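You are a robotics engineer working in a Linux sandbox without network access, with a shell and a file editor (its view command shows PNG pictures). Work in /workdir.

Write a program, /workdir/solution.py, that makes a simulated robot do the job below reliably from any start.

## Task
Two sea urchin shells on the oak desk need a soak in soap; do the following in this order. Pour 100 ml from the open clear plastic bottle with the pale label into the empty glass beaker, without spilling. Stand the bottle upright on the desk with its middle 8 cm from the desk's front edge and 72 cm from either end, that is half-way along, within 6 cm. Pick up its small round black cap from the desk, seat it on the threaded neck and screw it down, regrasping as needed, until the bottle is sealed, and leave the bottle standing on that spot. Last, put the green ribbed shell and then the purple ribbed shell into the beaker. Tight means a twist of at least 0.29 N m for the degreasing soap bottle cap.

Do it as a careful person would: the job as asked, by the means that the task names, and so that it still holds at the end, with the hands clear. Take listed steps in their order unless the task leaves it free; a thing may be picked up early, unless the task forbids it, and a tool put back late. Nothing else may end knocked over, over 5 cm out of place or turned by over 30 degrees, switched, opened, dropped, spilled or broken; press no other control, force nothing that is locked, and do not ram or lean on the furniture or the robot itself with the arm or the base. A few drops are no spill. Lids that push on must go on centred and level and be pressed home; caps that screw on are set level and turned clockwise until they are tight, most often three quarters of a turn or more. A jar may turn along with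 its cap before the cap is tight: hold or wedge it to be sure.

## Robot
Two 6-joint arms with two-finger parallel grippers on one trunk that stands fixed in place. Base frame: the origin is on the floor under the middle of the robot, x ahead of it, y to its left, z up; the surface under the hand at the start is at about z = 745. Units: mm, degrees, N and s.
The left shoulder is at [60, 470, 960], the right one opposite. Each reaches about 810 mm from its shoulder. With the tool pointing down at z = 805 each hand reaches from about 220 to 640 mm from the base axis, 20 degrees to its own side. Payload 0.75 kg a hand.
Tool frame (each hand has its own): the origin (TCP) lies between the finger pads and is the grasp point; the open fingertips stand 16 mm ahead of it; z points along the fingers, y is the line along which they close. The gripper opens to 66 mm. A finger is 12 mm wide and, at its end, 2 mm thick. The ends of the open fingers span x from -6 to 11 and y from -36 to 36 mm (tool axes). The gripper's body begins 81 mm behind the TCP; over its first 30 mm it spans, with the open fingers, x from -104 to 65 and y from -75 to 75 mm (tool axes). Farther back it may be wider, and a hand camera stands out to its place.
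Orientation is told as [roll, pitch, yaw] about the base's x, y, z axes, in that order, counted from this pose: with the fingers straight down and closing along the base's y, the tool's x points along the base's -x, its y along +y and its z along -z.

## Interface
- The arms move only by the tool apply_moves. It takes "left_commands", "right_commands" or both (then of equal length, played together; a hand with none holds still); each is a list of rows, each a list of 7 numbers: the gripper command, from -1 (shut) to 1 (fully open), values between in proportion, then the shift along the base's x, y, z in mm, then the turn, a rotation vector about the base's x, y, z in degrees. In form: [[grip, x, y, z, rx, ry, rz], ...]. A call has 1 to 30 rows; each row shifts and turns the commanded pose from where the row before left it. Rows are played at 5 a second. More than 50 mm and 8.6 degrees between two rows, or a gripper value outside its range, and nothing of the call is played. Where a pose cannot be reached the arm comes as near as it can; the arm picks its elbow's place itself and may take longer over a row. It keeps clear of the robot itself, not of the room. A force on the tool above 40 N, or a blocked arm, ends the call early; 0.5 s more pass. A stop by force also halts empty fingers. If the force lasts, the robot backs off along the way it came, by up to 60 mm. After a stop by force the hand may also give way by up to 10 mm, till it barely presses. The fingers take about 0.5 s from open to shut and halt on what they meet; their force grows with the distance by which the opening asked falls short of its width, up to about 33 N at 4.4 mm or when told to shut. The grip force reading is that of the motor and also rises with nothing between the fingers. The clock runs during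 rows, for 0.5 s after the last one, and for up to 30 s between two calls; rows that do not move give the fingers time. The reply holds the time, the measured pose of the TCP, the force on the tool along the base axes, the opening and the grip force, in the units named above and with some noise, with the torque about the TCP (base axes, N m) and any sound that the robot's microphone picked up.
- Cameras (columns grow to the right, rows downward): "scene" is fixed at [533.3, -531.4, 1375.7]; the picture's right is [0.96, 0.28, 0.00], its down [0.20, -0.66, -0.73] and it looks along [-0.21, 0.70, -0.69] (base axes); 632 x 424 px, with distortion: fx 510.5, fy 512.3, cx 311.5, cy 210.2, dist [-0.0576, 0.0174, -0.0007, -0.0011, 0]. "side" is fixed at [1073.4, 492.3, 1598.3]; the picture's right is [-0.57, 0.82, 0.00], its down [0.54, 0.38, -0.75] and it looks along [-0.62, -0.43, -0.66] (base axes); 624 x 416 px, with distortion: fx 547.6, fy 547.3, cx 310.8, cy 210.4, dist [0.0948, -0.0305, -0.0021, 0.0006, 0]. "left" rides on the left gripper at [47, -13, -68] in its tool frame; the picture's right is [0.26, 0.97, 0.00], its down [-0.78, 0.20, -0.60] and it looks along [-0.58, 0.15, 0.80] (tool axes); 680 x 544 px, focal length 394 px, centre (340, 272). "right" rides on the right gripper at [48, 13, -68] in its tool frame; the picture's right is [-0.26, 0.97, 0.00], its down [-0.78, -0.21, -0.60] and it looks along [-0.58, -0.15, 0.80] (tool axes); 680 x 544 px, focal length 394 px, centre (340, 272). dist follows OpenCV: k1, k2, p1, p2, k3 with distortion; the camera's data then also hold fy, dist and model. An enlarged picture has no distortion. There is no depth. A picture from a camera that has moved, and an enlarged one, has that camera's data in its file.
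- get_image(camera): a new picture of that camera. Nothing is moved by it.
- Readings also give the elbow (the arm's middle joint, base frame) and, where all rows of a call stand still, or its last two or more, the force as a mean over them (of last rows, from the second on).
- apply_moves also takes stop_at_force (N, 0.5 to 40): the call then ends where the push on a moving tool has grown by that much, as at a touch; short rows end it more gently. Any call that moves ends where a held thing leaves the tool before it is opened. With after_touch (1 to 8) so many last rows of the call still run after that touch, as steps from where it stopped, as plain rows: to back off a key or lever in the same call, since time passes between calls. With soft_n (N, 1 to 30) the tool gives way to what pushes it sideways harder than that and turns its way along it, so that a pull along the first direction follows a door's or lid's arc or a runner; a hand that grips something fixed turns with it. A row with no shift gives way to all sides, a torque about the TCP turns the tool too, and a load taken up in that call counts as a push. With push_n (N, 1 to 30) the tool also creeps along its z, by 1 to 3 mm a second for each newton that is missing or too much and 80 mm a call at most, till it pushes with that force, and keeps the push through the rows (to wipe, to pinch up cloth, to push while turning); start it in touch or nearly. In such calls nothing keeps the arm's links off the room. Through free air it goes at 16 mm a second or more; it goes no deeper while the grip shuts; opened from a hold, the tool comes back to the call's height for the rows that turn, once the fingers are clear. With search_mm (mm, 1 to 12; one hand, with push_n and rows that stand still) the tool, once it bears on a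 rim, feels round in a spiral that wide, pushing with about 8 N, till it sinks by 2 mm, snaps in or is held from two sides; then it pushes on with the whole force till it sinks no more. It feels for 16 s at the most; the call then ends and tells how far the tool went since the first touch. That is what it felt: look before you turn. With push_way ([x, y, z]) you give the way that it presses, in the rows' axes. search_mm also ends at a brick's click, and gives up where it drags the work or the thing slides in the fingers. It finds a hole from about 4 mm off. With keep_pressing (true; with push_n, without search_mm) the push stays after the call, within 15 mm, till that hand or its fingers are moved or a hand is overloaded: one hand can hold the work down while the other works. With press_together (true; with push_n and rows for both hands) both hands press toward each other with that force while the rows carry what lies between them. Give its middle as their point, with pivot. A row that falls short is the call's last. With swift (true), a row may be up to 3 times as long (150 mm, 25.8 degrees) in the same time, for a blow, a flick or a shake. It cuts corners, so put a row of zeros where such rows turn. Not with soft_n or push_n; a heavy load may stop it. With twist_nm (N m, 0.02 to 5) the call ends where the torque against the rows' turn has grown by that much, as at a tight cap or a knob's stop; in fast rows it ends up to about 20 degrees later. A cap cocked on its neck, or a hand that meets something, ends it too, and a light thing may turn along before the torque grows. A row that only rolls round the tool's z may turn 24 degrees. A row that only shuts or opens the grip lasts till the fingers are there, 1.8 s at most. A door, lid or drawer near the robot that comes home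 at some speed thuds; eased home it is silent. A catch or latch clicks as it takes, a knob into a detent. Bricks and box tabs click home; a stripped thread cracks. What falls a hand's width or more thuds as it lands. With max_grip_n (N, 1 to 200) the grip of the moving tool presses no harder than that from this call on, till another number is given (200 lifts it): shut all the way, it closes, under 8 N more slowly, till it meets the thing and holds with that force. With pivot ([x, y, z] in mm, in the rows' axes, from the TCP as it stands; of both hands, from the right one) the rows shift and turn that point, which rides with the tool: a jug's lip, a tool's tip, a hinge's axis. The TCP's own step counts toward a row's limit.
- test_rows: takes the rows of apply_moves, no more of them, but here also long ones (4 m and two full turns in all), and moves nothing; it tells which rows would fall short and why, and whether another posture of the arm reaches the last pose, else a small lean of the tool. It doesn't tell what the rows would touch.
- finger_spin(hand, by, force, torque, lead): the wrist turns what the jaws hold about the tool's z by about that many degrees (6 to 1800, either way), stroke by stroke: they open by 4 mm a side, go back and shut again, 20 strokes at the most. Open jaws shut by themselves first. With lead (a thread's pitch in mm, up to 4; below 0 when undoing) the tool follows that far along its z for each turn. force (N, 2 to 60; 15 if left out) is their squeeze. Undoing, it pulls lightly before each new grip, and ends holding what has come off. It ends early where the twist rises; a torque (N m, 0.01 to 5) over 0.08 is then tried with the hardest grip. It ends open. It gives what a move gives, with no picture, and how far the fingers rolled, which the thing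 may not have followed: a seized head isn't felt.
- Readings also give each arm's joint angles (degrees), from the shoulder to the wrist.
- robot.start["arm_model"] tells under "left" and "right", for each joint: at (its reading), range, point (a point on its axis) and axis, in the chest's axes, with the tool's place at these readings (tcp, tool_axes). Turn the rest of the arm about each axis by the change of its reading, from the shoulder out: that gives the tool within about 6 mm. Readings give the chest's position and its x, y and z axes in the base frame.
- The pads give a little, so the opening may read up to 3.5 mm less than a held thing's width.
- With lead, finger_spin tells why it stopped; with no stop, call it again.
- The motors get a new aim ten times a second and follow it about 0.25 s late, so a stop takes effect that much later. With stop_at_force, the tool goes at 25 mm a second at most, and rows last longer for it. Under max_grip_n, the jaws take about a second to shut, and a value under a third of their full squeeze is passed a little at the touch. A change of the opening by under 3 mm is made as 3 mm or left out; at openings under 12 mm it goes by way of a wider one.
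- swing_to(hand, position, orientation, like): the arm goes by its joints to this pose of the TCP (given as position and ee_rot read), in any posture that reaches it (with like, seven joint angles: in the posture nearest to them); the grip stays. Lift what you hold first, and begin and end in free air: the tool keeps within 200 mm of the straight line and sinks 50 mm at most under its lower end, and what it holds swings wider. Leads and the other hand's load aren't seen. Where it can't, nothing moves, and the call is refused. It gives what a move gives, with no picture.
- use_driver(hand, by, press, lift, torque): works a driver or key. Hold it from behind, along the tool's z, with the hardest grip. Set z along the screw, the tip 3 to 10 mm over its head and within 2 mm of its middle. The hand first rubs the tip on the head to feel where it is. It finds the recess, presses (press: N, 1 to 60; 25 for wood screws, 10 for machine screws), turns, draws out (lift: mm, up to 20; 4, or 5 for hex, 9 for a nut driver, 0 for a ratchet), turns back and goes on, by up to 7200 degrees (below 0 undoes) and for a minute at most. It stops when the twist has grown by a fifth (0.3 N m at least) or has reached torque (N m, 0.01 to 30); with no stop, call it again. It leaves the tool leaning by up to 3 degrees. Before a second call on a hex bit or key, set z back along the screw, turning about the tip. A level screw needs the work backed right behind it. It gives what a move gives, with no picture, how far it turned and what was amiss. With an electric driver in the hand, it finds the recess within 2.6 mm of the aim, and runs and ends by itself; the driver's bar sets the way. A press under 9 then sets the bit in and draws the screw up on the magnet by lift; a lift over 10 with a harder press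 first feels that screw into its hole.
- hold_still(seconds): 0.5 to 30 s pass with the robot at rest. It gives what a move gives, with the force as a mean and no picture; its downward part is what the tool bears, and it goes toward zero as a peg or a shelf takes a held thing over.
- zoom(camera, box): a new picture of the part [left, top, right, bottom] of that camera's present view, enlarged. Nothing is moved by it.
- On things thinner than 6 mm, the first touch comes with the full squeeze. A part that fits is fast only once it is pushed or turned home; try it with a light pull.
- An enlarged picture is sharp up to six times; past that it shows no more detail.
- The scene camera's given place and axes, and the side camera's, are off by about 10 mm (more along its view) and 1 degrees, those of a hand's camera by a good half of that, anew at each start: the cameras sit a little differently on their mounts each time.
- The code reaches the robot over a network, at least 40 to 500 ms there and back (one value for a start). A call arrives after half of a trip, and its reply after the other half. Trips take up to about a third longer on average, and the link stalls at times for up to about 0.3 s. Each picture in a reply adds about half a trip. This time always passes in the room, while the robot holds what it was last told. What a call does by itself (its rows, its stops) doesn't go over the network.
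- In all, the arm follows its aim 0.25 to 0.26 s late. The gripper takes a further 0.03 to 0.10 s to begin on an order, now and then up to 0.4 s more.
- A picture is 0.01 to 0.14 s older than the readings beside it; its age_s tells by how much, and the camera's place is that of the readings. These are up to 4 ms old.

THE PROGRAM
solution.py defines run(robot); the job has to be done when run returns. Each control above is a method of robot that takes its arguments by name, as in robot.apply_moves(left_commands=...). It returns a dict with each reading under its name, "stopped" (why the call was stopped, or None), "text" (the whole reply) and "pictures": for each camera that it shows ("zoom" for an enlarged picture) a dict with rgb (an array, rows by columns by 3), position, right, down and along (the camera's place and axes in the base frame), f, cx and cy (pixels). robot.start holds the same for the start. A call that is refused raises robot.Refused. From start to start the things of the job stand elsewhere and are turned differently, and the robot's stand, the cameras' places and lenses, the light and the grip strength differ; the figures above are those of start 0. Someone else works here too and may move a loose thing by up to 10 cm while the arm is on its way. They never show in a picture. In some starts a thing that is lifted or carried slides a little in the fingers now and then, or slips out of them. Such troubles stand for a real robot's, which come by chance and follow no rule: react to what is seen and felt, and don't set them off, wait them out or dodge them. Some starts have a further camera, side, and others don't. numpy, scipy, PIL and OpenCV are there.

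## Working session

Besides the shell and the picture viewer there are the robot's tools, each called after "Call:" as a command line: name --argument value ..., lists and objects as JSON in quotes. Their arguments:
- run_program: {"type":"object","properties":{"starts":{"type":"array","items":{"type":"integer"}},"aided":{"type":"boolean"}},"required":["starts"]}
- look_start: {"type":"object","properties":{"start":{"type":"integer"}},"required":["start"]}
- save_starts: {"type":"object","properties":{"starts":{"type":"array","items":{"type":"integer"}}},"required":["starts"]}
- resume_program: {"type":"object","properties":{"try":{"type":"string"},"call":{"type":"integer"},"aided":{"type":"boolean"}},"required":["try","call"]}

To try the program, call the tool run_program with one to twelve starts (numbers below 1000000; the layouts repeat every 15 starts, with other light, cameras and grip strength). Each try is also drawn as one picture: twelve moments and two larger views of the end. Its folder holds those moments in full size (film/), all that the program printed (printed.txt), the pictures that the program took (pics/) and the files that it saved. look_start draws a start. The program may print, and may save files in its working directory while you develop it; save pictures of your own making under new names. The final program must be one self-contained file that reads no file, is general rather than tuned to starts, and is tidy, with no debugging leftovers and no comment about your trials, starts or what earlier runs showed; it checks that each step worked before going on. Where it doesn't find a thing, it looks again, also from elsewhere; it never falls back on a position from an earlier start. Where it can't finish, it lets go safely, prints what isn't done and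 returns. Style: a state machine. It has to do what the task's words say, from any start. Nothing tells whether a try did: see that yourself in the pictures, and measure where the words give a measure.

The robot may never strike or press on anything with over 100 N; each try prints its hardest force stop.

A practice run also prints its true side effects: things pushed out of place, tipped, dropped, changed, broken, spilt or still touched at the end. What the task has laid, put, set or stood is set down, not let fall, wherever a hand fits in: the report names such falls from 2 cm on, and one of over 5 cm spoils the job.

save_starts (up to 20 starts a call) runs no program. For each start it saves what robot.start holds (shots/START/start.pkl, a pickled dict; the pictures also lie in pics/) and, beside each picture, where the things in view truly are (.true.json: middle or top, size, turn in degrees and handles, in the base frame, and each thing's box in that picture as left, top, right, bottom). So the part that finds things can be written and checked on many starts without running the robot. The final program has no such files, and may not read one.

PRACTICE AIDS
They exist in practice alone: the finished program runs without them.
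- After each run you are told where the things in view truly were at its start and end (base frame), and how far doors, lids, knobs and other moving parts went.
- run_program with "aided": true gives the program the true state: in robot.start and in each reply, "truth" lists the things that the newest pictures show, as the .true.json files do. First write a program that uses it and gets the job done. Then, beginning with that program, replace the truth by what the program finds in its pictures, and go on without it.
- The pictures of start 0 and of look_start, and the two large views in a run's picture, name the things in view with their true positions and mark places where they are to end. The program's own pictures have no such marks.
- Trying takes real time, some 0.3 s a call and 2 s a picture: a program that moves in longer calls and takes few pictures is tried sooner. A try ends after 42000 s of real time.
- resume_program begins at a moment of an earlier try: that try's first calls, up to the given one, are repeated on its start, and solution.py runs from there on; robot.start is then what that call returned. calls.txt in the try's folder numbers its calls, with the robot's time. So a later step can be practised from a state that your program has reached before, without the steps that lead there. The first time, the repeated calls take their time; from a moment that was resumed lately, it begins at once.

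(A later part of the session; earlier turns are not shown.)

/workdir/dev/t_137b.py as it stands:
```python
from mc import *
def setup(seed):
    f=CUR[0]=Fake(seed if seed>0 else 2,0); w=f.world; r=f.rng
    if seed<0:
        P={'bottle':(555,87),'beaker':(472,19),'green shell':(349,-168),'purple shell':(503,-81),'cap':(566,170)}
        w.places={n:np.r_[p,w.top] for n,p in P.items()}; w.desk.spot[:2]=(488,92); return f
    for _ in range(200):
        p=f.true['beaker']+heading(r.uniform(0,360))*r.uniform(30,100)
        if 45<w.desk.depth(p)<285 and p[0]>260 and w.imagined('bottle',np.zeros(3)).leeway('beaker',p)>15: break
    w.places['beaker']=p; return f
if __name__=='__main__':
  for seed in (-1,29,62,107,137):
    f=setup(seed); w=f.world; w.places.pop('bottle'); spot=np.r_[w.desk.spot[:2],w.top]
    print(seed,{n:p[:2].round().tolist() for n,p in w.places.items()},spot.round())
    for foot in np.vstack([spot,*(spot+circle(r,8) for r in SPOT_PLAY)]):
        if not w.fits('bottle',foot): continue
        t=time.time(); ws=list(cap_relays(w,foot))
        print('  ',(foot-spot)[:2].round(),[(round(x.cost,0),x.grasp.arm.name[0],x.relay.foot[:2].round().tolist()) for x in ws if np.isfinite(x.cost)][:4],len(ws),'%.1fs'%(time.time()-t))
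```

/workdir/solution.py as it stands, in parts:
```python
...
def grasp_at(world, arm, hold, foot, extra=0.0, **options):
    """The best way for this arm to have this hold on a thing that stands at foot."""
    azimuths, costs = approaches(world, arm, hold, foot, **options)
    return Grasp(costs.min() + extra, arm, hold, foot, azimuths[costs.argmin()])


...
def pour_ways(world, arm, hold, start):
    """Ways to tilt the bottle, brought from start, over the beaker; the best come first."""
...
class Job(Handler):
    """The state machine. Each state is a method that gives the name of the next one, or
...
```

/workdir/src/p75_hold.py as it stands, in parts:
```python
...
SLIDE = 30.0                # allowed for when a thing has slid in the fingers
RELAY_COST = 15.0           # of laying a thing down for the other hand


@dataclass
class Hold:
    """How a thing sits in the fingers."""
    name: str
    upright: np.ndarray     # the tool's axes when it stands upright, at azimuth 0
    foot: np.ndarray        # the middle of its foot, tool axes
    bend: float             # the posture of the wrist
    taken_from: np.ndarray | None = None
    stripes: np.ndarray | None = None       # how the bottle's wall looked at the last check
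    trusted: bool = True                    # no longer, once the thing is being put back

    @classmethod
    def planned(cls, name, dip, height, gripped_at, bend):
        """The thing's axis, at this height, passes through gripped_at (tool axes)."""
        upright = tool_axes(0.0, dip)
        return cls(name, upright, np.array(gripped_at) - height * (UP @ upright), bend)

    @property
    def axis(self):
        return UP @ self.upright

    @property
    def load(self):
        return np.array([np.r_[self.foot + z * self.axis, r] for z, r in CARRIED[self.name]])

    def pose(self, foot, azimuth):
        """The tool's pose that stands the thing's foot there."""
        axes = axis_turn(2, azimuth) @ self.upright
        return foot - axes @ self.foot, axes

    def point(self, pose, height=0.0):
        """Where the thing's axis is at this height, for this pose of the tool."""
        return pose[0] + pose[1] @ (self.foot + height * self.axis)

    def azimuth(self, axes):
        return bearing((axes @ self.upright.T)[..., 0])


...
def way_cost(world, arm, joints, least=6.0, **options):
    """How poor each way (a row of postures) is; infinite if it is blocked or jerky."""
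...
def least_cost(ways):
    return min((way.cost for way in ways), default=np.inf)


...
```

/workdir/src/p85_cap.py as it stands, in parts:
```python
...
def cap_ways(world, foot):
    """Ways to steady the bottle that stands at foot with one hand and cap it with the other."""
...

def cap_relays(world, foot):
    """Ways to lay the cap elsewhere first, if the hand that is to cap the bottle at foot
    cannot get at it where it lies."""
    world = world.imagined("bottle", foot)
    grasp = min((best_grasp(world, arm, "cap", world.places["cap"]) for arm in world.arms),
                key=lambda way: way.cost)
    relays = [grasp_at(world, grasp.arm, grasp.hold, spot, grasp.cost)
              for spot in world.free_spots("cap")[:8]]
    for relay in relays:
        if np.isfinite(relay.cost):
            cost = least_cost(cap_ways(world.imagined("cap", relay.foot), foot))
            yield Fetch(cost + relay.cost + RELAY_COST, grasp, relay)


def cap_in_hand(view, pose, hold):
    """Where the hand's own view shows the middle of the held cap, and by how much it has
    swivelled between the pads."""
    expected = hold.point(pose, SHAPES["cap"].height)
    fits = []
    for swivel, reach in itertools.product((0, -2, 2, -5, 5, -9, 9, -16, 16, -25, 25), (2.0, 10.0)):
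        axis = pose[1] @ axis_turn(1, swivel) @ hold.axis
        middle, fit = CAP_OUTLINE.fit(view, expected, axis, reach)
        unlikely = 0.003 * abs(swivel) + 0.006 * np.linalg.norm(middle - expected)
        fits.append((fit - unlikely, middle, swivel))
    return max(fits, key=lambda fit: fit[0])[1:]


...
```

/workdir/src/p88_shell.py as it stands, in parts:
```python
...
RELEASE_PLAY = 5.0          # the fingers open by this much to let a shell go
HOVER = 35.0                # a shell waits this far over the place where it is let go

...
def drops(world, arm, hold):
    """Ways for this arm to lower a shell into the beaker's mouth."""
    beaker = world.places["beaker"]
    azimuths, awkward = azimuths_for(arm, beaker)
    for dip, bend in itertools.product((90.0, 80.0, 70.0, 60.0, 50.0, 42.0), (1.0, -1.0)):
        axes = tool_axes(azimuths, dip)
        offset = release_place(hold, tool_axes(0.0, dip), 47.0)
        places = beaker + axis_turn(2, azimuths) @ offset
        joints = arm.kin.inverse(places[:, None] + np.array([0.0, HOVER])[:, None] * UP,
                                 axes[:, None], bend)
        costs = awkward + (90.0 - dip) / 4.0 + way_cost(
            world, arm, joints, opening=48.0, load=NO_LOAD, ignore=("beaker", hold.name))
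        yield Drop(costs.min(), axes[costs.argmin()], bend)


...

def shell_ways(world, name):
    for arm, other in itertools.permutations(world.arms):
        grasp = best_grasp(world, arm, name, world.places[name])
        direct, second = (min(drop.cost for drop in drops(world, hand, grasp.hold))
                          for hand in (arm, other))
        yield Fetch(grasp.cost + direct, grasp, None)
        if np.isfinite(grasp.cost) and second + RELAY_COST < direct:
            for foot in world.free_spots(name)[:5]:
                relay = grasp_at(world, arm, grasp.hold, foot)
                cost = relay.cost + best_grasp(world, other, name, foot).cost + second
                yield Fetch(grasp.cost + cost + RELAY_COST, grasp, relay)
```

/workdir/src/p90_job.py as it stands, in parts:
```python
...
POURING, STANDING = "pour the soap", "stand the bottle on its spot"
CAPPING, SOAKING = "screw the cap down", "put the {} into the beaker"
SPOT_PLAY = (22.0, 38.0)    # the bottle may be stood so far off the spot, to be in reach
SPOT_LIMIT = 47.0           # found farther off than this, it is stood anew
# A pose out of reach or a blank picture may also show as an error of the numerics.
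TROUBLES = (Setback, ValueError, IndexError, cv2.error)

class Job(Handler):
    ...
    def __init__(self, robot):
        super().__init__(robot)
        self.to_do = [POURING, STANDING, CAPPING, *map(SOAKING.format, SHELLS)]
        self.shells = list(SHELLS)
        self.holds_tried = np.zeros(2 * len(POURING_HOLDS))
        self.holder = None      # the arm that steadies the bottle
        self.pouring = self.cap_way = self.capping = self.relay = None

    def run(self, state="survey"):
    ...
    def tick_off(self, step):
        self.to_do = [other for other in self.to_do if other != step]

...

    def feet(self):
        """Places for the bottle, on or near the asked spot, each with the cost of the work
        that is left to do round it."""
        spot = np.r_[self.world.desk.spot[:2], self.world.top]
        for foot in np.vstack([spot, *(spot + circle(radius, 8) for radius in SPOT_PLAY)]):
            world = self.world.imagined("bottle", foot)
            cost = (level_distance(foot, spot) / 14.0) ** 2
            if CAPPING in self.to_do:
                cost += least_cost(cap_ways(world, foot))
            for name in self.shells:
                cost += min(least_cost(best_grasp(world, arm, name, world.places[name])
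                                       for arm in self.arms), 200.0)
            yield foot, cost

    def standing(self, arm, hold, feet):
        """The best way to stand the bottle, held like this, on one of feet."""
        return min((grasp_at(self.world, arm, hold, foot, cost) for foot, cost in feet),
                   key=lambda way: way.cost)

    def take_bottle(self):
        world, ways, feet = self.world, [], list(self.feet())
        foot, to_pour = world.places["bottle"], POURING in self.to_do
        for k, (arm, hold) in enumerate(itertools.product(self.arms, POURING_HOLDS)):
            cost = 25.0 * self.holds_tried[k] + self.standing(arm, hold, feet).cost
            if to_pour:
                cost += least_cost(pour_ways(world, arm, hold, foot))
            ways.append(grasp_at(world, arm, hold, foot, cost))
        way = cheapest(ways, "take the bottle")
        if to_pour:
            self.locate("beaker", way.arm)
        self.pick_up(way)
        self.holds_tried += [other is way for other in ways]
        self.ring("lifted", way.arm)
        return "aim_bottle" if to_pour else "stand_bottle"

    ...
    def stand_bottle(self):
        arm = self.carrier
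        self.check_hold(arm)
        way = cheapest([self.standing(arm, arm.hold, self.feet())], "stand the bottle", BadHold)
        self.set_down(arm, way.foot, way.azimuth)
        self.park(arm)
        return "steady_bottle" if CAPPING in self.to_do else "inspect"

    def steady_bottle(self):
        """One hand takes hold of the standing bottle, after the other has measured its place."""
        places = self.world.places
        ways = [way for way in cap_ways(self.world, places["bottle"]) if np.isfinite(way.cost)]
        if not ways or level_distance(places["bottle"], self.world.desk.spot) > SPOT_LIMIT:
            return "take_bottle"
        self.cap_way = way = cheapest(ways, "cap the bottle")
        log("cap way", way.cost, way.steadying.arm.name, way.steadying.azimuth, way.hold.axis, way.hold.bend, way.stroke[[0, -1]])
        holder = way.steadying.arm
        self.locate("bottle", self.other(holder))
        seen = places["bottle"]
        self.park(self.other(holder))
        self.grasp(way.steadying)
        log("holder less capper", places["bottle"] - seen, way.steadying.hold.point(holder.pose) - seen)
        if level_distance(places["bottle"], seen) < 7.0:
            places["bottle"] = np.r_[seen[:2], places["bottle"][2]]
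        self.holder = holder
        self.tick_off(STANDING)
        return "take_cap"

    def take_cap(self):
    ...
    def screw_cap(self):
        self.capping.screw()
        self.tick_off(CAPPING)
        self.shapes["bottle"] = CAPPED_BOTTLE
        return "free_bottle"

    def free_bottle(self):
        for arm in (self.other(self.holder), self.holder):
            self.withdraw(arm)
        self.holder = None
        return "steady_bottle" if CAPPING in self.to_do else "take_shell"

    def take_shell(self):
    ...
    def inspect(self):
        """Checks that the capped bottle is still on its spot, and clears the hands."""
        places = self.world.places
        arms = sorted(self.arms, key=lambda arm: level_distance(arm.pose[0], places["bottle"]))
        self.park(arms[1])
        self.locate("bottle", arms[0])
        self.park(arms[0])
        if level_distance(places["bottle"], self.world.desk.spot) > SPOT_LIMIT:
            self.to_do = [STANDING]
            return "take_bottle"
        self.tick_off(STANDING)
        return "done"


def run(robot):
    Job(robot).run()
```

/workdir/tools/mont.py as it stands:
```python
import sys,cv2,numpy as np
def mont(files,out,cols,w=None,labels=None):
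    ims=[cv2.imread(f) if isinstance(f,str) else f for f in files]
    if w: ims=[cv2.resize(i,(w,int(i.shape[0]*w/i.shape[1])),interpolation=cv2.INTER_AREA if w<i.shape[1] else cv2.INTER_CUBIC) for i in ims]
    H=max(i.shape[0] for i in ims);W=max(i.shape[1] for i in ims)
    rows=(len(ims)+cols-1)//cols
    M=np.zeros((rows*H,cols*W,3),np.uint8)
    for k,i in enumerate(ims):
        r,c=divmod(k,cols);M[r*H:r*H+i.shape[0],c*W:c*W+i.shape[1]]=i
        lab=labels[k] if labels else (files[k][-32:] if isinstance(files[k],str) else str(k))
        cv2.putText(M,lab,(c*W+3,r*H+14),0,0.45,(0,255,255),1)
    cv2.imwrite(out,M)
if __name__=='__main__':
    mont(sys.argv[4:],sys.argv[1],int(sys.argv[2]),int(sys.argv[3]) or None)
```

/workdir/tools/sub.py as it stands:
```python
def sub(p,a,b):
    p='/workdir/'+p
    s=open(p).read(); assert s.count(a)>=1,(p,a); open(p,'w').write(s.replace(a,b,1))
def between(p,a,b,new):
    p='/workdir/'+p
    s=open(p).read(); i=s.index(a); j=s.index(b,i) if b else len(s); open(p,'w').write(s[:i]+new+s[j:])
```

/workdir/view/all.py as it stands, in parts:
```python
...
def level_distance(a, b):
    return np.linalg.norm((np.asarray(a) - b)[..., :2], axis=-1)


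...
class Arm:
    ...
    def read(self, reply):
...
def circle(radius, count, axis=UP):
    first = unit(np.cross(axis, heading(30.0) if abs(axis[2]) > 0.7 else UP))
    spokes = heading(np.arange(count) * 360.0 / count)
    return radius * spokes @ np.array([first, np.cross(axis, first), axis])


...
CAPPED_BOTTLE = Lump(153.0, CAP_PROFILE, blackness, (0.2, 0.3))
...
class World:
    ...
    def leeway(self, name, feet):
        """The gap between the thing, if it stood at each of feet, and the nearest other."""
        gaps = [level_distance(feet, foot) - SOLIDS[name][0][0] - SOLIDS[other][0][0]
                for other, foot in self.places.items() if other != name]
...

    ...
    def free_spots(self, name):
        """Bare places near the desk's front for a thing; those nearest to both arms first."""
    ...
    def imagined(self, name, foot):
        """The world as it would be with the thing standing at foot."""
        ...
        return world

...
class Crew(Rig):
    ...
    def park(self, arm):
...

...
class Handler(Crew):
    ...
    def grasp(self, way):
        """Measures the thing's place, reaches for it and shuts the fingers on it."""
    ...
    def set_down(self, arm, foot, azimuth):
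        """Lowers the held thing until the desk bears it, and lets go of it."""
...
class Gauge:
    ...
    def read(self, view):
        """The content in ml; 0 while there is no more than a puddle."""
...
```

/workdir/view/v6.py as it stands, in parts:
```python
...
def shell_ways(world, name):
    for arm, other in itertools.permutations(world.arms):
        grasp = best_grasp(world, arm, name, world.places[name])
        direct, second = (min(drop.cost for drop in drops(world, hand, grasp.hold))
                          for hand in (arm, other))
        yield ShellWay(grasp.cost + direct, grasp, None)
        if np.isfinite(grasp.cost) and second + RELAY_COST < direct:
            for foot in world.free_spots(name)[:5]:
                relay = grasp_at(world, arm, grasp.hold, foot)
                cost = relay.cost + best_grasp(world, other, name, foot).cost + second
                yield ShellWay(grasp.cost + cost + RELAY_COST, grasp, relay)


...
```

```bash
cd /workdir && cat > /tmp/e2.py <<'E'
import re
from sub import sub
s=open('src/p85_cap.py').read()
s=s[:s.index('def cap_relays')]+s[s.index('def cap_in_hand'):]
open('src/p85_cap.py','w').write(s)
sub('src/p75_hold.py','RELAY_COST = 15.0           # of laying a thing down for the other hand\n','')
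sub('src/p75_hold.py','''@dataclass
class Fetch:
    cost: float
    grasp: Grasp
    relay: Grasp | None     # how the thing is first laid down for the other hand


''','')
sub('src/p88_shell.py','HOVER = 35.0 ','RELAY_COST = 15.0           # of laying a shell down for the other hand\nHOVER = 35.0 ')
sub('src/p88_shell.py','def shell_ways(','''@dataclass
class ShellWay:
    cost: float
    grasp: Grasp
    relay: Grasp | None     # how the shell is first laid down for the other hand


def shell_ways(''')
sub('src/p88_shell.py','yield Fetch(grasp.cost + direct','yield ShellWay(grasp.cost + direct')
sub('src/p88_shell.py','yield Fetch(grasp.cost + cost','yield ShellWay(grasp.cost + cost')
sub('src/p88_shell.py','''    """Ways for this arm to lower a shell into the beaker's mouth."""''','''    """Ways for this arm to lower a shell into the beaker's mouth. A flat hand reaches far,
    but not deep."""''')
sub('src/p88_shell.py','(90.0, 80.0, 70.0, 60.0, 50.0, 42.0), (1.0, -1.0)','(90, 80, 70, 60, 50, 42, 32, 22), (1.0, -1.0)')
sub('src/p88_shell.py','costs = awkward + (90.0 - dip) / 4.0 + way_cost(','costs = awkward + (90.0 - dip) / 4.0 + 8.0 * max(42.0 - dip, 0.0) + way_cost(')

J='src/p90_job.py'
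sub(J,'''SPOT_LIMIT = 47.0           # found farther off than this, it is stood anew
''','''SPOT_LIMIT = 47.0           # found farther off than this, it is stood anew
CRAMPED = 1000.0            # the cost of a place where it cannot be steadied and capped
''')
sub(J,'''        self.holder = None      # the arm that steadies the bottle
''','''        self.holder = None      # the arm that steadies the bottle
        self.cap_aside = False  # whether the bottle has to leave its spot to be capped
''')
sub(J,'''    def feet(self):
        """Places for the bottle, on or near the asked spot, each with the cost of the work
        that is left to do round it."""
        spot = np.r_[self.world.desk.spot[:2], self.world.top]
        for foot in np.vstack([spot, *(spot + circle(radius, 8) for radius in SPOT_PLAY)]):
            world = self.world.imagined("bottle", foot)
            cost = (level_distance(foot, spot) / 14.0) ** 2
            if CAPPING in self.to_do:
                cost += least_cost(cap_ways(world, foot))
''','''    @property
    def on_spot(self):
        return level_distance(self.world.places["bottle"], self.world.desk.spot) < SPOT_LIMIT

    def feet(self):
        """Places for the bottle, on or near the asked spot unless it is to be capped aside,
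        each with the cost of the work that is left to do round it."""
        spot = np.r_[self.world.desk.spot[:2], self.world.top]
        near = np.vstack([spot, *(spot + circle(radius, 8) for radius in SPOT_PLAY)])
        for foot in self.world.free_spots("bottle")[:30] if self.cap_aside else near:
            world = self.world.imagined("bottle", foot)
            cost = min(level_distance(foot, spot) / 14.0, 3.0) ** 2
            if CAPPING in self.to_do:
                cost += min(least_cost(cap_ways(world, foot)), CRAMPED)
''')
sub(J,'''        self.set_down(arm, way.foot, way.azimuth)
        self.park(arm)
        return "steady_bottle" if CAPPING in self.to_do else "inspect"
''','''        self.set_down(arm, way.foot, way.azimuth)
        self.cap_aside |= way.cost > CRAMPED
        self.park(arm)
        if CAPPING in self.to_do:
            return "steady_bottle"
        return "take_shell" if self.shells else "inspect"
''')
sub(J,'''        if not ways or level_distance(places["bottle"], self.world.desk.spot) > SPOT_LIMIT:
''','''        if not ways or not (self.on_spot or self.cap_aside):
''')
sub(J,'''        self.holder = holder
        self.tick_off(STANDING)
''','''        self.holder = holder
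        if not self.cap_aside:
            self.tick_off(STANDING)
''')
sub(J,'''        self.shapes["bottle"] = CAPPED_BOTTLE
''','''        self.shapes["bottle"], self.cap_aside = CAPPED_BOTTLE, False
''')
sub(J,'''        return "steady_bottle" if CAPPING in self.to_do else "take_shell"
''','''        if CAPPING in self.to_do:
            return "steady_bottle"
        return "take_shell" if self.on_spot else "take_bottle"
''')
sub(J,'''        if level_distance(places["bottle"], self.world.desk.spot) > SPOT_LIMIT:
            self.to_do = [STANDING]''','''        if not self.on_spot:
            self.to_do = [STANDING]''')
E
PYTHONPATH=tools python /tmp/e2.py && cd dev && cat > t_137e.py <<'E'
from t_137b import *
def job(seed):
    f=setup(seed); f.true={n:p.copy() for n,p in f.world.places.items()}
    if f.world.leeway('bottle',f.world.places['bottle'])<10:
        f.world.places['bottle']=f.true['bottle']=max(f.world.free_spots('bottle')[:40],key=lambda p:p[1])
    if seed<0: f.tick_off(POURING)
    out=io.StringIO(); sd=f.set_down; L=[]
    f.set_down=lambda a,foot,az:(L.append((a.name,a.hold.name,foot[:2].round().tolist())),sd(a,foot,az))
    with contextlib.redirect_stdout(out): f.run('take_bottle')
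    return seed,f.to_do,f.worst,L,' '.join(f.events),collections.Counter(out.getvalue().splitlines())
from multiprocessing import Pool
with Pool(2) as p:
    for r in p.map(job,(-1,29,62,107,137,81,117),1): print(*r,'\n')
E
python t_137e.py
```

```text
-1 [] (20.7, 'stand_bottle') [('left', 'bottle', [477.0, 111.0]), ('left', 'bottle', [347.0, -35.0]), ('left', 'bottle', [477.0, 111.0])] take_bottle stand_bottle steady_bottle take_bottle stand_bottle steady_bottle take_cap seat_cap screw_cap free_bottle take_bottle stand_bottle take_shell drop_shell check_shell take_shell drop_shell check_shell inspect Counter({'The job is done.': 1}) 

29 ['pour the soap', 'stand the bottle on its spot', 'screw the cap down', 'put the green shell into the beaker', 'put the purple shell into the beaker'] (99, None) [] take_bottle take_bottle take_bottle take_bottle take_bottle take_bottle take_bottle take_bottle take_bottle take_bottle take_bottle take_bottle Counter({'Setback in take_bottle: there is no way to take the bottle': 12, 'Not done: pour the soap; stand the bottle on its spot; screw the cap down; put the green shell into the beaker; put the purple shell into the beaker': 1}) 

62 [] (10.5, 'pour') [('left', 'bottle', [447.0, 107.0]), ('left', 'bottle', [385.0, 12.0]), ('left', 'bottle', [447.0, 107.0])] take_bottle aim_bottle pour stand_bottle steady_bottle take_bottle stand_bottle steady_bottle take_cap seat_cap screw_cap free_bottle take_bottle stand_bottle take_shell drop_shell check_shell take_shell drop_shell check_shell inspect Counter({'Poured 100 ml.': 1, 'The job is done.': 1}) 

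107 [] (10.5, 'pour') [('left', 'bottle', [484.0, 112.0]), ('left', 'bottle', [354.0, -34.0]), ('left', 'bottle', [484.0, 112.0])] take_bottle aim_bottle pour stand_bottle steady_bottle take_bottle stand_bottle steady_bottle take_cap seat_cap screw_cap free_bottle take_bottle stand_bottle take_shell drop_shell check_shell take_shell drop_shell check_shell inspect Counter({'Poured 100 ml.': 1, 'The job is done.': 1}) 

137 [] (10.5, 'pour') [('left', 'bottle', [475.0, 113.0]), ('left', 'bottle', [365.0, -12.0]), ('left', 'bottle', [475.0, 113.0])] take_bottle aim_bottle pour stand_bottle steady_bottle take_bottle stand_bottle steady_bottle take_cap seat_cap screw_cap free_bottle take_bottle stand_bottle take_shell drop_shell check_shell take_shell drop_shell check_shell inspect Counter({'Poured 100 ml.': 1, 'The job is done.': 1}) 

81 [] (10.5, 'pour') [('right', 'bottle', [489.0, 16.0])] take_bottle aim_bottle pour stand_bottle steady_bottle take_cap seat_cap screw_cap free_bottle take_shell drop_shell check_shell take_shell drop_shell check_shell inspect Counter({'Poured 100 ml.': 1, 'The job is done.': 1}) 

117 [] (10.5, 'pour') [('right', 'bottle', [476.0, 22.0])] take_bottle aim_bottle pour stand_bottle steady_bottle take_cap seat_cap screw_cap free_bottle take_shell drop_shell check_shell take_shell drop_shell check_shell inspect Counter({'Poured 100 ml.': 1, 'The job is done.': 1}) 
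```

```bash
cd /workdir && cat > /tmp/e3.py <<'E'
from sub import sub
J='src/p90_job.py'
sub(J,'''            cost = 25.0 * self.holds_tried[k] + self.standing(arm, hold, feet).cost
            if to_pour:
                cost += least_cost(pour_ways(world, arm, hold, foot))
            ways.append(grasp_at(world, arm, hold, foot, cost))
''','''            cost = self.standing(arm, hold, feet).cost
            if to_pour:     # if need be, the other hand stands the bottle afterwards
                cost = min(cost, 2.0 * CRAMPED) + least_cost(pour_ways(world, arm, hold, foot))
            ways.append(grasp_at(world, arm, hold, foot, cost + 25.0 * self.holds_tried[k]))
''')
E
PYTHONPATH=tools python /tmp/e3.py && (cd dev && sed -i 's/(-1,29,62,107,137,81,117)/(-1,29)/' t_137e.py && python t_137e.py) && python tools/build.py /tmp/v7.py && sed 's/^    Job(robot).run()/    job = Job(robot)\n    job.tick_off(POURING)\n    job.run()/' /tmp/v7.py > solution.py && tail -5 solution.py && tail -3 runs/040_start137/calls.txt | cut -c1-150
```

```text
-1 [] (20.7, 'stand_bottle') [('left', 'bottle', [477.0, 111.0]), ('left', 'bottle', [347.0, -35.0]), ('left', 'bottle', [477.0, 111.0])] take_bottle stand_bottle steady_bottle take_bottle stand_bottle steady_bottle take_cap seat_cap screw_cap free_bottle take_bottle stand_bottle take_shell drop_shell check_shell take_shell drop_shell check_shell inspect Counter({'The job is done.': 1}) 

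29 ['stand the bottle on its spot', 'screw the cap down', 'put the green shell into the beaker', 'put the purple shell into the beaker'] (7.8, 'aim_bottle') [('left', 'bottle', [450.0, 320.0])] take_bottle aim_bottle pour stand_bottle take_bottle take_bottle take_bottle take_bottle take_bottle take_bottle take_bottle take_bottle take_bottle take_bottle take_bottle take_bottle Counter({'Setback in take_bottle: there is no way to take the bottle': 12, 'Poured 100 ml.': 1, 'Setback in stand_bottle: there is no way to stand the bottle': 1, 'Not done: stand the bottle on its spot; screw the cap down; put the green shell into the beaker; put the purple shell into the beaker': 1}) 

left? 6 Units are mm, degrees, N and ml; places are in the robot's base frame.
left? 109 same way round on both arms; all methods also take stacks of them."""
left? 533 can read as a force that stops it; then it goes on from there, a few times at most."""
left? 2221 raises a Setback; then the hands recover and the state is tried again."""
2503 lines
unused ['_', '__getitem__']

def run(robot):
    job = Job(robot)
    job.tick_off(POURING)
    job.run()
266 550.0 s apply_moves
267 551.1 s swing_to
268 555.1 s apply_moves
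```

Call:
resume_program --try "040_start137" --call 268

```text
start 137: the program crashed; ended at 555 s after 0 calls; force stops 0; side effects: none; picture: runs/041_start137/film.png
truly, at the start (base frame, mm): degreasing soap bottle middle [430.0, -4.0, 824.0], turned -11.0 degrees; lab beaker middle [547.0, 20.0, 792.0], turned 39.0 degrees; desk top top [672.0, -92.0, 745.0], turned -135.0 degrees; sea urchin shell middle [349.0, -168.0, 757.0], turned -42.0 degrees; sea urchin shell middle [503.0, -81.0, 757.0], turned 104.0 degrees; degreasing soap bottle cap middle [566.0, 170.0, 753.0], turned -135.0 degrees; mouse mat middle [339.0, -410.0, 746.0], turned -139.0 degrees; computer mouse middle [389.0, -431.0, 767.0], turned -65.0 degrees; keyboard middle [658.0, -156.0, 753.0], turned -134.0 degrees
truly, at the end (base frame, mm): degreasing soap bottle middle [555.0, 87.0, 824.0], turned -27.0 degrees; lab beaker middle [472.0, 19.0, 792.0], turned 41.0 degrees; desk top top [672.0, -92.0, 745.0], turned -135.0 degrees; sea urchin shell middle [349.0, -168.0, 757.0], turned -42.0 degrees; sea urchin shell middle [503.0, -81.0, 757.0], turned 104.0 degrees; desk lamp shade middle [439.0, -678.0, 1059.0], turned to -0.0 degrees (shut -10.0, open 45.0); wide monitor power button middle [508.0, -579.0, 861.0], slid to -0.0 (shut 0.0, open 3.0); desk lamp lower arm middle [385.0, -760.0, 930.0], turned to -0.0 degrees (shut -30.0, open 20.0); computer mouse middle [389.0, -431.0, 767.0], turned -65.0 degrees; mouse mat middle [339.0, -410.0, 746.0], turned -139.0 degrees; desk lamp switch middle [367.0, -699.0, 783.0], turned to -0.0 degrees (shut 0.0, open 50.0); desk lamp middle [407.0, -739.0, 770.0], turned -135.0 degrees
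truly, parts that move: wide monitor power button slides from 0 (shut) to 3 (open) mm: -0 at the start, -0 to -0 on the way, -0 at the end; desk lamp switch turns from 0 (shut) to 50 (open) degrees: -0 at the start, -0 to -0 on the way, -0 at the end; earbud case lid turns from 0 (shut) to 110 (open) degrees: -0 at the start, -0 to -0 on the way, -0 at the end; desk lamp shade turns from -10 (shut) to 45 (open) degrees: -0 at the start, -0 to -0 on the way, -0 at the end; desk lamp lower arm turns from -30 (shut) to 20 (open) degrees: -0 at the start, -0 to -0 on the way, -0 at the end
Traceback (most recent call last):
  File "solution.py", line 2503, in run
    job = Job(robot)
  File "solution.py", line 2230, in __init__
    super().__init__(robot)
    ~~~~~~~~~~~~~~~~^^^^^^^
  File "solution.py", line 1130, in __init__
    super().__init__(robot)
    ~~~~~~~~~~~~~~~~^^^^^^^
  File "solution.py", line 516, in __init__
    self.arms = [Arm(name, robot.start) for name in ("left", "right")]
                 ~~~^^^^^^^^^^^^^^^^^^^
  File "solution.py", line 240, in __init__
    self.read_camera = (start["pictures"][name]["position"] - place) @ axes
                        ~~~~~~~~~~~~~~~~~^^^^^^
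KeyError: 'left'
```

```bash
cd /workdir && grep -n "start\[\|\.start" /tmp/v7.py | cut -c1-140; python - <<'E'
s=open('/tmp/v7.py').read()
s=s.replace('    Job(robot).run()','''    pictures = {}
    for name in ("left", "right", "scene", "side"):
        with contextlib.suppress(robot.Refused):
            pictures.update(robot.get_image(camera=name)["pictures"])
    robot.start["pictures"] = pictures
    print(list(pictures), "arm_model" in robot.start)
    job = Job(robot)
    job.tick_off(POURING)
    job.run()''')
open('solution.py','w').write(s)
E
```

```text
229:        self.kin = Kinematics(start["arm_model"][name], np.array(start["chest position"]))
240:        self.read_camera = (start["pictures"][name]["position"] - place) @ axes
516:        self.arms = [Arm(name, robot.start) for name in ("left", "right")]
517:        self.reply = robot.start
1436:    lowest = max(start[2], place[2], world.top + LIFT - (axes @ hold.foot)[2])
```

Call:
resume_program --try "040_start137" --call 268

```text
start 137: the program ran to its end; ended at 1361 s after 414 calls; force stops 0; side effects: none; picture: runs/042_start137/film.png
truly, at the start (base frame, mm): degreasing soap bottle middle [430.0, -4.0, 824.0], turned -11.0 degrees; lab beaker middle [547.0, 20.0, 792.0], turned 39.0 degrees; desk top top [672.0, -92.0, 745.0], turned -135.0 degrees; sea urchin shell middle [349.0, -168.0, 757.0], turned -42.0 degrees; sea urchin shell middle [503.0, -81.0, 757.0], turned 104.0 degrees; degreasing soap bottle cap middle [566.0, 170.0, 753.0], turned -135.0 degrees; mouse mat middle [339.0, -410.0, 746.0], turned -139.0 degrees; computer mouse middle [389.0, -431.0, 767.0], turned -65.0 degrees; keyboard middle [658.0, -156.0, 753.0], turned -134.0 degrees
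truly, at the end (base frame, mm): degreasing soap bottle middle [466.0, 106.0, 824.0], turned -33.0 degrees; lab beaker middle [472.0, 19.0, 792.0], turned 41.0 degrees; desk top top [672.0, -92.0, 745.0], turned -135.0 degrees; sea urchin shell middle [482.0, 26.0, 781.0], turned -41.0 degrees; sea urchin shell middle [461.0, 11.0, 787.0], turned 107.0 degrees; desk lamp shade middle [439.0, -678.0, 1059.0], turned to -0.0 degrees (shut -10.0, open 45.0); wide monitor power button middle [508.0, -579.0, 861.0], slid to -0.0 (shut 0.0, open 3.0); desk lamp lower arm middle [385.0, -760.0, 930.0], turned to -0.0 degrees (shut -30.0, open 20.0); computer mouse middle [389.0, -431.0, 767.0], turned -65.0 degrees; mouse mat middle [339.0, -410.0, 746.0], turned -139.0 degrees; desk lamp switch middle [367.0, -699.0, 783.0], turned to -0.0 degrees (shut 0.0, open 50.0); desk lamp middle [407.0, -739.0, 770.0], turned -135.0 degrees
truly, parts that move: desk lamp shade turns from -10 (shut) to 45 (open) degrees: -0 at the start, -0 to -0 on the way, -0 at the end; wide monitor power button slides from 0 (shut) to 3 (open) mm: -0 at the start, -0 to -0 on the way, -0 at the end; desk lamp lower arm turns from -30 (shut) to 20 (open) degrees: -0 at the start, -0 to -0 on the way, -0 at the end; desk lamp switch turns from 0 (shut) to 50 (open) degrees: -0 at the start, -0 to -0 on the way, -0 at the end; desk lamp upper arm turns from -30 (shut) to 40 (open) degrees: -0 at the start, -0 to -0 on the way, -0 at the end; earbud case lid turns from 0 (shut) to 110 (open) degrees: -0 at the start, -0 to -0 on the way, -0 at the end
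['left', 'right', 'scene', 'side'] True
The job is done.
```

View /workdir/runs/042_start137/film.png

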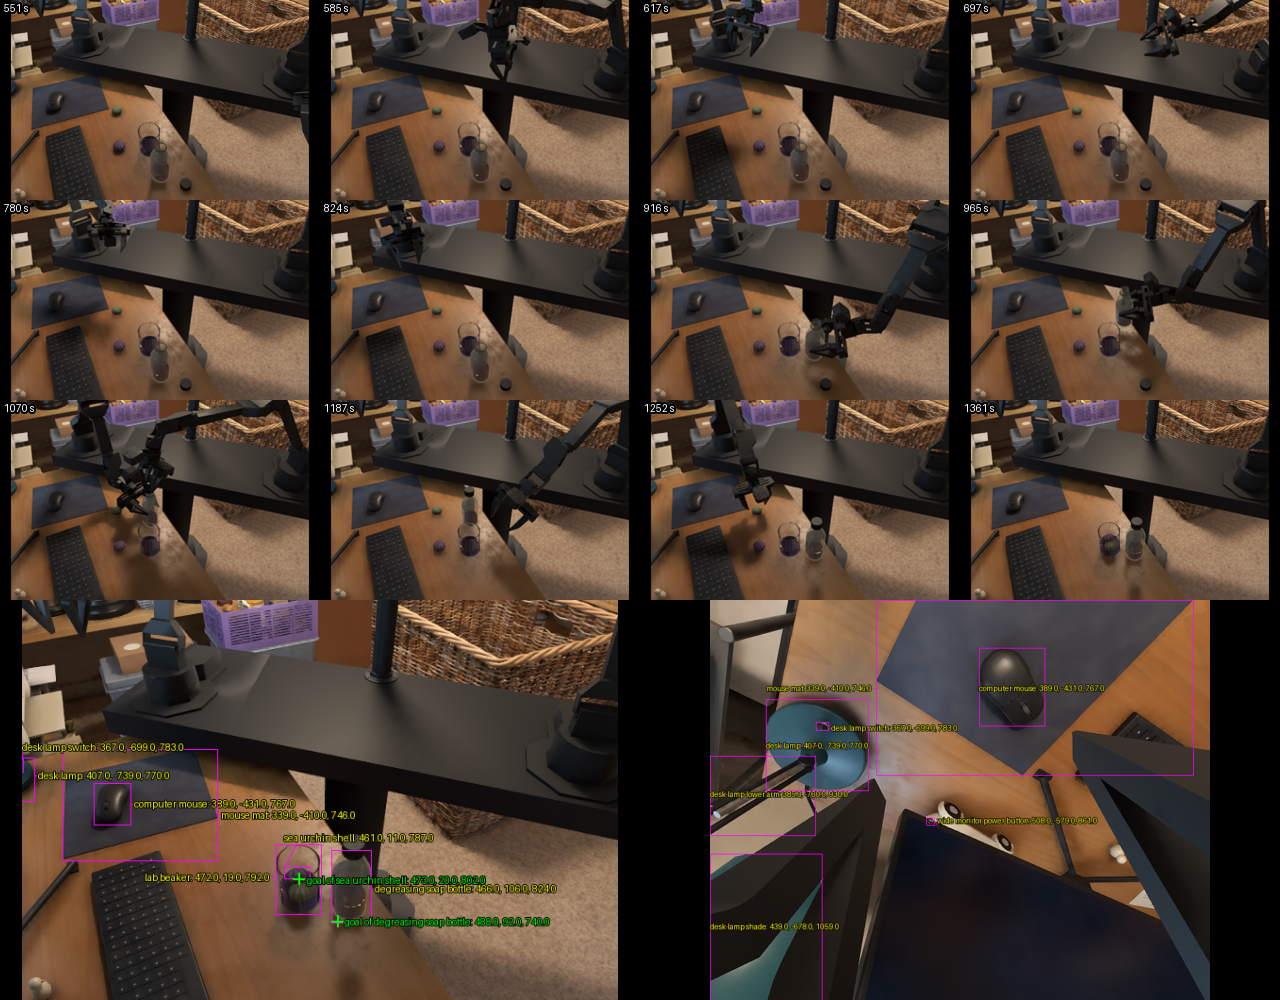

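```bash
cd /workdir && cp /tmp/v7.py solution.py && cp /tmp/v7.py view/v7.py && sed -n 50,304p src/p80_pour.py
```

```text
    On the near wall the glass bottom shows as two thin bright lines, where the dark soap
    begins. The surface shows as one, or as a step if it mirrors something bright. On the
    far wall the soap's dark or its blue ends at the height of the surface."""

    RADIUS, ML_PER_MM = 32.85, 3.39
    STEP = 0.2
    HEIGHTS = np.arange(-8.0, 66.0, STEP)

    def __init__(self, foot):
        self.foot = foot
        self.bottom_seen = np.zeros_like(self.HEIGHTS)      # the best sign of it at each height

    @staticmethod
    def colours(view, points):
        """The view's log colours at an array of points."""
        logs = np.log(cv2.GaussianBlur(view.rgb.astype(np.float32), (0, 0), 1.0) + 8.0)
        return sampled(logs, view.project(points).reshape(len(points), -1, 2)).reshape(points.shape)

    def beaker_seen(self, view):
        """How clearly the fine upright lines at both sides of the glass stand out from what
        lies just beside it, within about 10 mm of where the beaker is thought to be."""
        step, heights = 0.25, np.arange(8.0, 86.0, 2.0)
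        beside, apart = round(3.5 / step), round((68.0 + 3.5) / step)
        leans = np.outer(np.linspace(-0.04, 0.04, 9), heights - heights.mean())
        offsets = np.arange(-48.0, 48.0 + step, step)[:, None, None] + leans
        across = offsets[..., None] * heading(bearing(self.foot - view.origin) + 90.0)
        blue = self.colours(view, self.foot + across + heights[:, None] * UP)[..., 2]
        lines = self.share(np.abs(2.0 * blue[3:-3] - blue[6:] - blue[:-6]))
        lines = ndimage.uniform_filter1d(lines, 8, axis=0)
        right, left = lines[:-beside], lines[beside:]
        return np.minimum((left - 0.5 * right)[:-apart], (right - 0.5 * left)[apart:]).max()

    def walls(self, view):
        """Log colours on the near and on the far wall, along slightly slanted level lines:
        by height, slant and spoke."""
        across = np.linspace(-1.0, 1.0, 33)
        spokes = self.RADIUS * heading(bearing(self.foot - view.origin) + 42.0 * across)
        heights = self.HEIGHTS[:, None, None] + np.outer(np.linspace(-3.0, 3.0, 25), across)
        rungs = self.foot + heights[..., None] * UP
        return self.colours(view, rungs - spokes), self.colours(view, rungs + spokes)

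    def above(self, values, height):
        return values.take(np.arange(len(values)) + round(height / self.STEP), axis=0, mode="clip")

    @staticmethod
    def share(contrast):
        """About what share of each line's spokes has a clear contrast."""
        return np.nan_to_num(np.tanh(contrast / 0.15)).clip(0.0).mean(axis=-1)

    def fall(self, values):
        """How much the values fall from just under each height to just over it."""
        return self.above(values, -0.8) - self.above(values, 0.8)

    def read(self, view):
        """The content in ml; 0 while there is no more than a puddle."""
        near, far = self.walls(view)
        grey, heights = near.mean(axis=-1), self.HEIGHTS
        ridge = grey - np.maximum(self.above(grey, -0.8), self.above(grey, 0.8))
        step = np.minimum(grey, self.above(grey, 1.6)) - self.above(grey, -0.8)
        line, edge = self.share(ridge), self.share(np.maximum(ridge, 0.5 * step))
        begins = self.share(0.3 * self.fall(near[..., 0])).max(axis=1)
        red, _, blue = np.moveaxis(self.fall(far), -1, 0)
        ends = self.share(np.maximum(-red - 0.03, 0.5 * (blue - red) - 0.05)).max(axis=1)
        bottom_seen = np.maximum(self.bottom_seen, (line + self.above(line, -1.4)).max(axis=1)
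                                 + ndimage.maximum_filter1d(begins, 9))
        bottom = heights[(bottom_seen * (np.abs(heights - 3.0) < 8.0)).argmax()]
        surface = (0.7 * line + 0.3 * edge).max(axis=1) + 0.5 * ndimage.maximum_filter1d(ends, 21)
        surface *= (heights > bottom + 6.5) & (heights < 62.0)
        content = self.ML_PER_MM * (heights[surface.argmax()] - bottom) * (surface.max() > 0.81)
        if content > 45.0:          # a puddle's rim may pass for the bottom
            self.bottom_seen = bottom_seen
        return content


class Pouring:
    """One pour, watched by the other hand's camera.

    The soap clings in the neck until the bottle is tipped some degrees past the tilt at
    which it stops running. So the bottle is tipped slowly until the first gush comes;
    for the rest it is tipped briefly too far and left at the tilt that gives the amount."""

    FIRST_TILT, LAST_TILT = 76.0, 104.0
    BLIND_TILT = 95.0               # with nothing seen by then, the watcher looks from elsewhere
    ML_PER_DEGREE = 10.5
    CLING = 7.5                     # degrees from where it stops to where it starts anew
    FIRST_GUSH, CLOSE_ENOUGH = 26.0, 6.0

    def __init__(self, crew, arm, way, before=None):
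        """If a pour was broken off, before is that one."""
        self.crew, self.arm, self.way = crew, arm, way
        self.watcher = crew.other(arm)
        self.beaker = crew.world.places["beaker"]
        self.tilt = self.content = 0.0
        self.stops_at = before.stops_at if before else 0.0
        self.blind_sights = before.blind_sights if before else []
        self.soap_seen = before.soap_seen if before else False
        self.alarms = before.alarms if before else 0    # each makes the checks more lenient
        self.width = self.overview = self.gauge = None
        self.reads = []

    def pose(self, tilt):
        return pour_pose(self.arm.hold, self.beaker, self.way.azimuth, self.way.side, tilt)

    def joints(self, tilts):
        return self.arm.kin.inverse(*self.pose(tilts), self.arm.hold.bend)

    def crowd(self):
        """Balls over all that the pouring arm sweeps through."""
        return self.crew.world.balls(self.arm, self.joints(np.arange(0.0, 105.0, 13.0)))

    def vantages(self):
        """The watcher's postures, the best first: near, low, and with oak behind the beaker."""
        world, target = self.crew.world, self.beaker + 30.0 * UP
        joints, eyes = world.vantages(self.watcher, target, (230, 280, 340, 400, 470),
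                                      (15, 20, 26, 33), ("beaker",), self.crowd(), 34.0)
        sights = unit(target - eyes)
        cost = (np.abs(np.degrees(np.arcsin(-sights[:, 2])) - 20.0)
                + 0.06 * np.linalg.norm(target - eyes, axis=1)
                + 25.0 * (sights @ world.desk.inward).clip(0.0)
                + 0.04 * joint_distance(joints, self.watcher.joints)
                + sum(50.0 * (sights @ blind > 0.95) for blind in self.blind_sights))
        return joints[np.argsort(cost)]

    def rim_in_sight(self, crowd):
        rim = self.beaker + SHAPES["beaker"].height * UP
        above, _ = self.crew.world.vantages(self.watcher, rim, *RIM_SIGHTS, ("beaker",), crowd)
        return len(above) > 10

    def watchable(self):
        """Whether the watcher can check the beaker's place from above, then watch it fill."""
        return self.rim_in_sight(self.crowd()) and len(self.vantages()) > 10

    def picture(self):
        corners = np.vstack([circle(42.0, 12) + self.beaker + z * UP for z in (-5.0, 90.0)])
        return self.crew.zoom(self.overview, corners)

    def swing(self, tilt, rise=0.0):
        """Turns the bottle to this tilt; once under way, it also rises by so much."""
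        tilts = np.linspace(self.tilt, tilt, int(abs(tilt - self.tilt) / 4.0) + 2)[1:]
        places, axes = self.pose(tilts)
        places += np.outer(np.interp(np.abs(tilts - self.tilt), (4.0, 20.0), (0.0, rise)), UP)
        path = self.arm.kin.inverse(places, axes, self.arm.hold.bend)
        self.crew.follow(self.arm, path, speed=20.0, rest=3)
        self.tilt = tilt

    def tip(self, *tilts):
        """Plays one row for each tilt, if the bottle still sits in the fingers as it did."""
        if abs(self.arm.width - self.width) > 1.6:
            raise BadHold("the bottle has slid in the fingers")
        self.crew.send(self.arm, self.arm.orders_along(self.joints(np.array(tilts))))
        self.tilt = tilts[-1]

    def await_calm(self):
        """Reads the beaker's content once nothing more is running into it, and checks in
        each picture that the beaker is still under the bottle's mouth."""
        for _ in range(12):
            view = self.picture()
            if self.gauge.beaker_seen(view) < 0.47 - 0.05 * self.alarms:
                self.alarms += 1
                raise Missing("beaker")
            before, self.content = self.content, self.gauge.read(view)
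            self.crew.keep("g%d" % self.crew.robot.count, view); self.reads.append(round(self.content))
            if abs(self.content - before) < 2.0:
                return
            self.crew.pause(1.0)

    def check_beaker(self, crowd, within):
        """Has the watcher, clear of crowd, check that the beaker is within so many mm of its
        place. Gives that place as the watcher sees it."""
        beaker, _ = self.crew.measure("beaker", self.beaker, self.watcher, RIM_SIGHTS, crowd)
        log("watcher sees", None if beaker is None else beaker - self.beaker)
        if beaker is None:
            self.alarms += 1
            raise Missing("beaker")
        if level_distance(beaker, self.beaker) > within:
            self.crew.world.places["beaker"] = beaker
            raise Setback("the beaker has been moved")
        return beaker

    def look_ahead(self, path):
        """Checks, if the watcher can, that the beaker has not been put into the bottle's way."""
        crowd = self.crew.world.balls(self.arm, np.vstack([path[::4], path[-1]]))
        if self.alarms < 2 and self.rim_in_sight(crowd):
            self.check_beaker(crowd, 18.0)

    def check_places(self):
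        """Has the watcher check that the beaker is still there, and that the bottle sits in
        the fingers as it was gripped. Gives the beaker's place as the watcher sees it."""
        crew, arm = self.crew, self.arm
        foot = arm.hold.point(arm.pose)
        bottle, view = crew.measure("bottle", foot, self.watcher, SLANT_SIGHTS,
                                    crew.world.balls(arm, arm.joints, load=NO_LOAD))
        log("watcher sees bottle", None if bottle is None else bottle - foot); crew.keep("collar", view)
        beaker = self.check_beaker(self.crowd(), 12.0)
        expected = [foot, foot + beaker - self.beaker]      # the arms' measures differ a little
        if bottle is None or level_distance(expected, bottle).min() > 9.0:
            raise BadHold("the bottle has slid in the fingers")
        self.width = arm.width
        return beaker

    def aim(self):
        """Brings the bottle's mouth over the beaker, and takes the watcher to where it has a
        good sight of the beaker's lower half."""
        crew = self.crew
        crew.carry(self.arm, *self.pose(0.0), self.look_ahead)
        crew.ring("carried", self.arm)
        seen = self.check_places()
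        self.swing(self.FIRST_TILT)
        crew.settle(self.arm, self.joints(self.tilt), 1.0)
        crew.ring("tilted", self.arm)
        rim = circle(60.0, 8) + seen + SHAPES["beaker"].height * UP
        crew.confirm("beaker", [crew.zoom(crew.look(self.watcher), rim)], foot=seen)
        crew.go(self.watcher, self.vantages()[0], within=3.0)
        self.overview, self.gauge = crew.look(self.watcher), Gauge(seen)

    def shun_sight(self):
        """Notes that the watcher cannot read the level from where it is."""
        self.blind_sights.append(unit(self.beaker + 30.0 * UP - self.overview.origin))

    def fill(self):
        """Pours until the beaker holds the amount; what it holds is then in content."""
        self.await_calm()
        limit = min(self.BLIND_TILT + 3.0 * len(self.blind_sights), self.LAST_TILT)
        while self.content < self.FIRST_GUSH and self.tilt < limit and not self.soap_seen:
            self.tip(*[self.tilt + 1.0] * 3)
            self.await_calm()
            self.stops_at = max(self.stops_at, self.tilt)
        log("first gush", self.tilt, self.reads); self.reads = []
        if self.content < self.FIRST_GUSH:
            self.shun_sight()
            raise Setback("no soap is seen in the beaker")
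        if self.tilt < self.stops_at - 2.0:
            self.swing(self.stops_at - 2.0)
        if self.content < POUR_ML - 35.0:
            rest = self.stops_at + (POUR_ML - 12.0 - self.content) / self.ML_PER_DEGREE
            self.gush(max(self.stops_at + self.CLING, rest), 3, rest)
        cling = self.CLING
        while self.content < POUR_ML - self.CLOSE_ENOUGH:
            if self.stops_at > self.LAST_TILT or cling > 2.0 * self.CLING:
                raise Setback("no more soap comes")
            cling += 0.7 * (self.gush(self.stops_at + cling, 1, self.stops_at - 2.0) < 2.5)

    def gush(self, peak, rows, rest):
        """Tips the bottle to peak for so many rows, then back to rest; gives the gain in ml."""
        before = self.content
        self.soap_seen |= before > 35.0
        self.tip((self.tilt + peak) / 2.0, *[peak] * rows, (peak + rest) / 2.0, rest, rest)
        self.await_calm()
        log("tip", "%.1f %.1f %.1f" % (self.stops_at, peak - self.stops_at, rest), rows, self.reads); self.reads = []
        if self.content < before - 10.0:
            self.shun_sight()
            raise Missing("beaker", "no longer shows what was in it")
        self.stops_at += (self.content - before) / self.ML_PER_DEGREE
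        return self.content - before
```

```bash
cd /workdir/dev && timeout 560 python mc.py 0 30 0.6; cat t_gset.py | head -30
```

```text
20 L5 ok t296 cpu18 sw7 worst (-2.0, 'aim_bottle') ('beaker', [31.0, 57.0]) ('', '111111111111') 
0 fail of 30
"""gauge data set: {run: [(foot,[(file,origin,axes,focal,centre)])]}"""
import t_gv, t_new, lib, json
from lib import *
lib.log=lambda *a:None
def pack(f,v): return (f,v.origin,v.axes,v.focal,v.centre)
def one(run):
    path=f'/workdir/runs/{run}'; out=[]
    if os.path.exists(path+'/gset.pkl'): return
    if glob.glob(path+'/cp_*.pkl'):
        try: gv=t_gv.gauge_views(run)
        except Exception as e: print(run,'skip',repr(e)[:80]); return
        for (foot,vs),(_,_,fs) in zip(gv,pickle.load(open(path+'/gv.pkl','rb'))): out.append((foot,[pack(f[:-4]+'png',v) for f,v in zip(fs,vs)]))
    else:
        if not glob.glob(path+'/pics/*zoom.png'): return
        c,V=t_new.replay(run); c.find_things(); ns=sorted(V); z=[n for n in ns if os.path.exists(f'{path}/pics/{n:03d}_zoom.png')]
        groups=[list(g) for _,g in itertools.groupby(z,key=lambda n:max(m for m in ns if m<n and m not in z))]
        for g in groups:
            if len(g)<2: continue
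            prev=max(n for n in z if n<g[0]); foot=c.world.places['beaker']
            def flip(v):
                q=v.motor; v.motor=v.arm.kin.inverse(*v.arm.kin.forward(q),-np.sign(q[4])); v.place()
            def off(v,pts):
                px=v.project(pts); return np.linalg.norm((px.min(0)+px.max(0))/2-np.array(v.rgb.shape[1::-1])/2)
            for vs,pts in(([V[prev]],circle(60.,8)+foot+94.3*UP),([V[n] for n in g],np.vstack([circle(42.0, 12) + foot + z_ * UP for z_ in (-5.0, 90.0)]))):
                if abs(vs[0].motor[3])>72:
                    a=off(vs[0],pts); flip(vs[0]); b=off(vs[0],pts); flip(vs[0]); print(run,'%.0f %.0f %.0f'%(vs[0].motor[3],a,b),end='; ')
                    if b<a:
                        for v in vs: flip(v)
            f=c.spot('beaker',[V[prev]],foot[2],around(foot,15))
            if f is None: f=c.spot('beaker',[V[prev]],foot[2],around(foot,130))
```

```bash
cd /workdir && F=""; for d in runs/040_*; do F="$F $(ls $d/pics/*zoom.png | tail -1)"; done; echo $F; python tools/mont.py /tmp/z40.png 4 480 $F
```

```text
runs/040_start134/pics/270_zoom.png runs/040_start136/pics/248_zoom.png runs/040_start137/pics/274_zoom.png runs/040_start138/pics/248_zoom.png runs/040_start139/pics/231_zoom.png runs/040_start140/pics/253_zoom.png runs/040_start141/pics/244_zoom.png runs/040_start142/pics/251_zoom.png runs/040_start143/pics/252_zoom.png runs/040_start144/pics/269_zoom.png runs/040_start146/pics/239_zoom.png runs/040_start148/pics/237_zoom.png
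```

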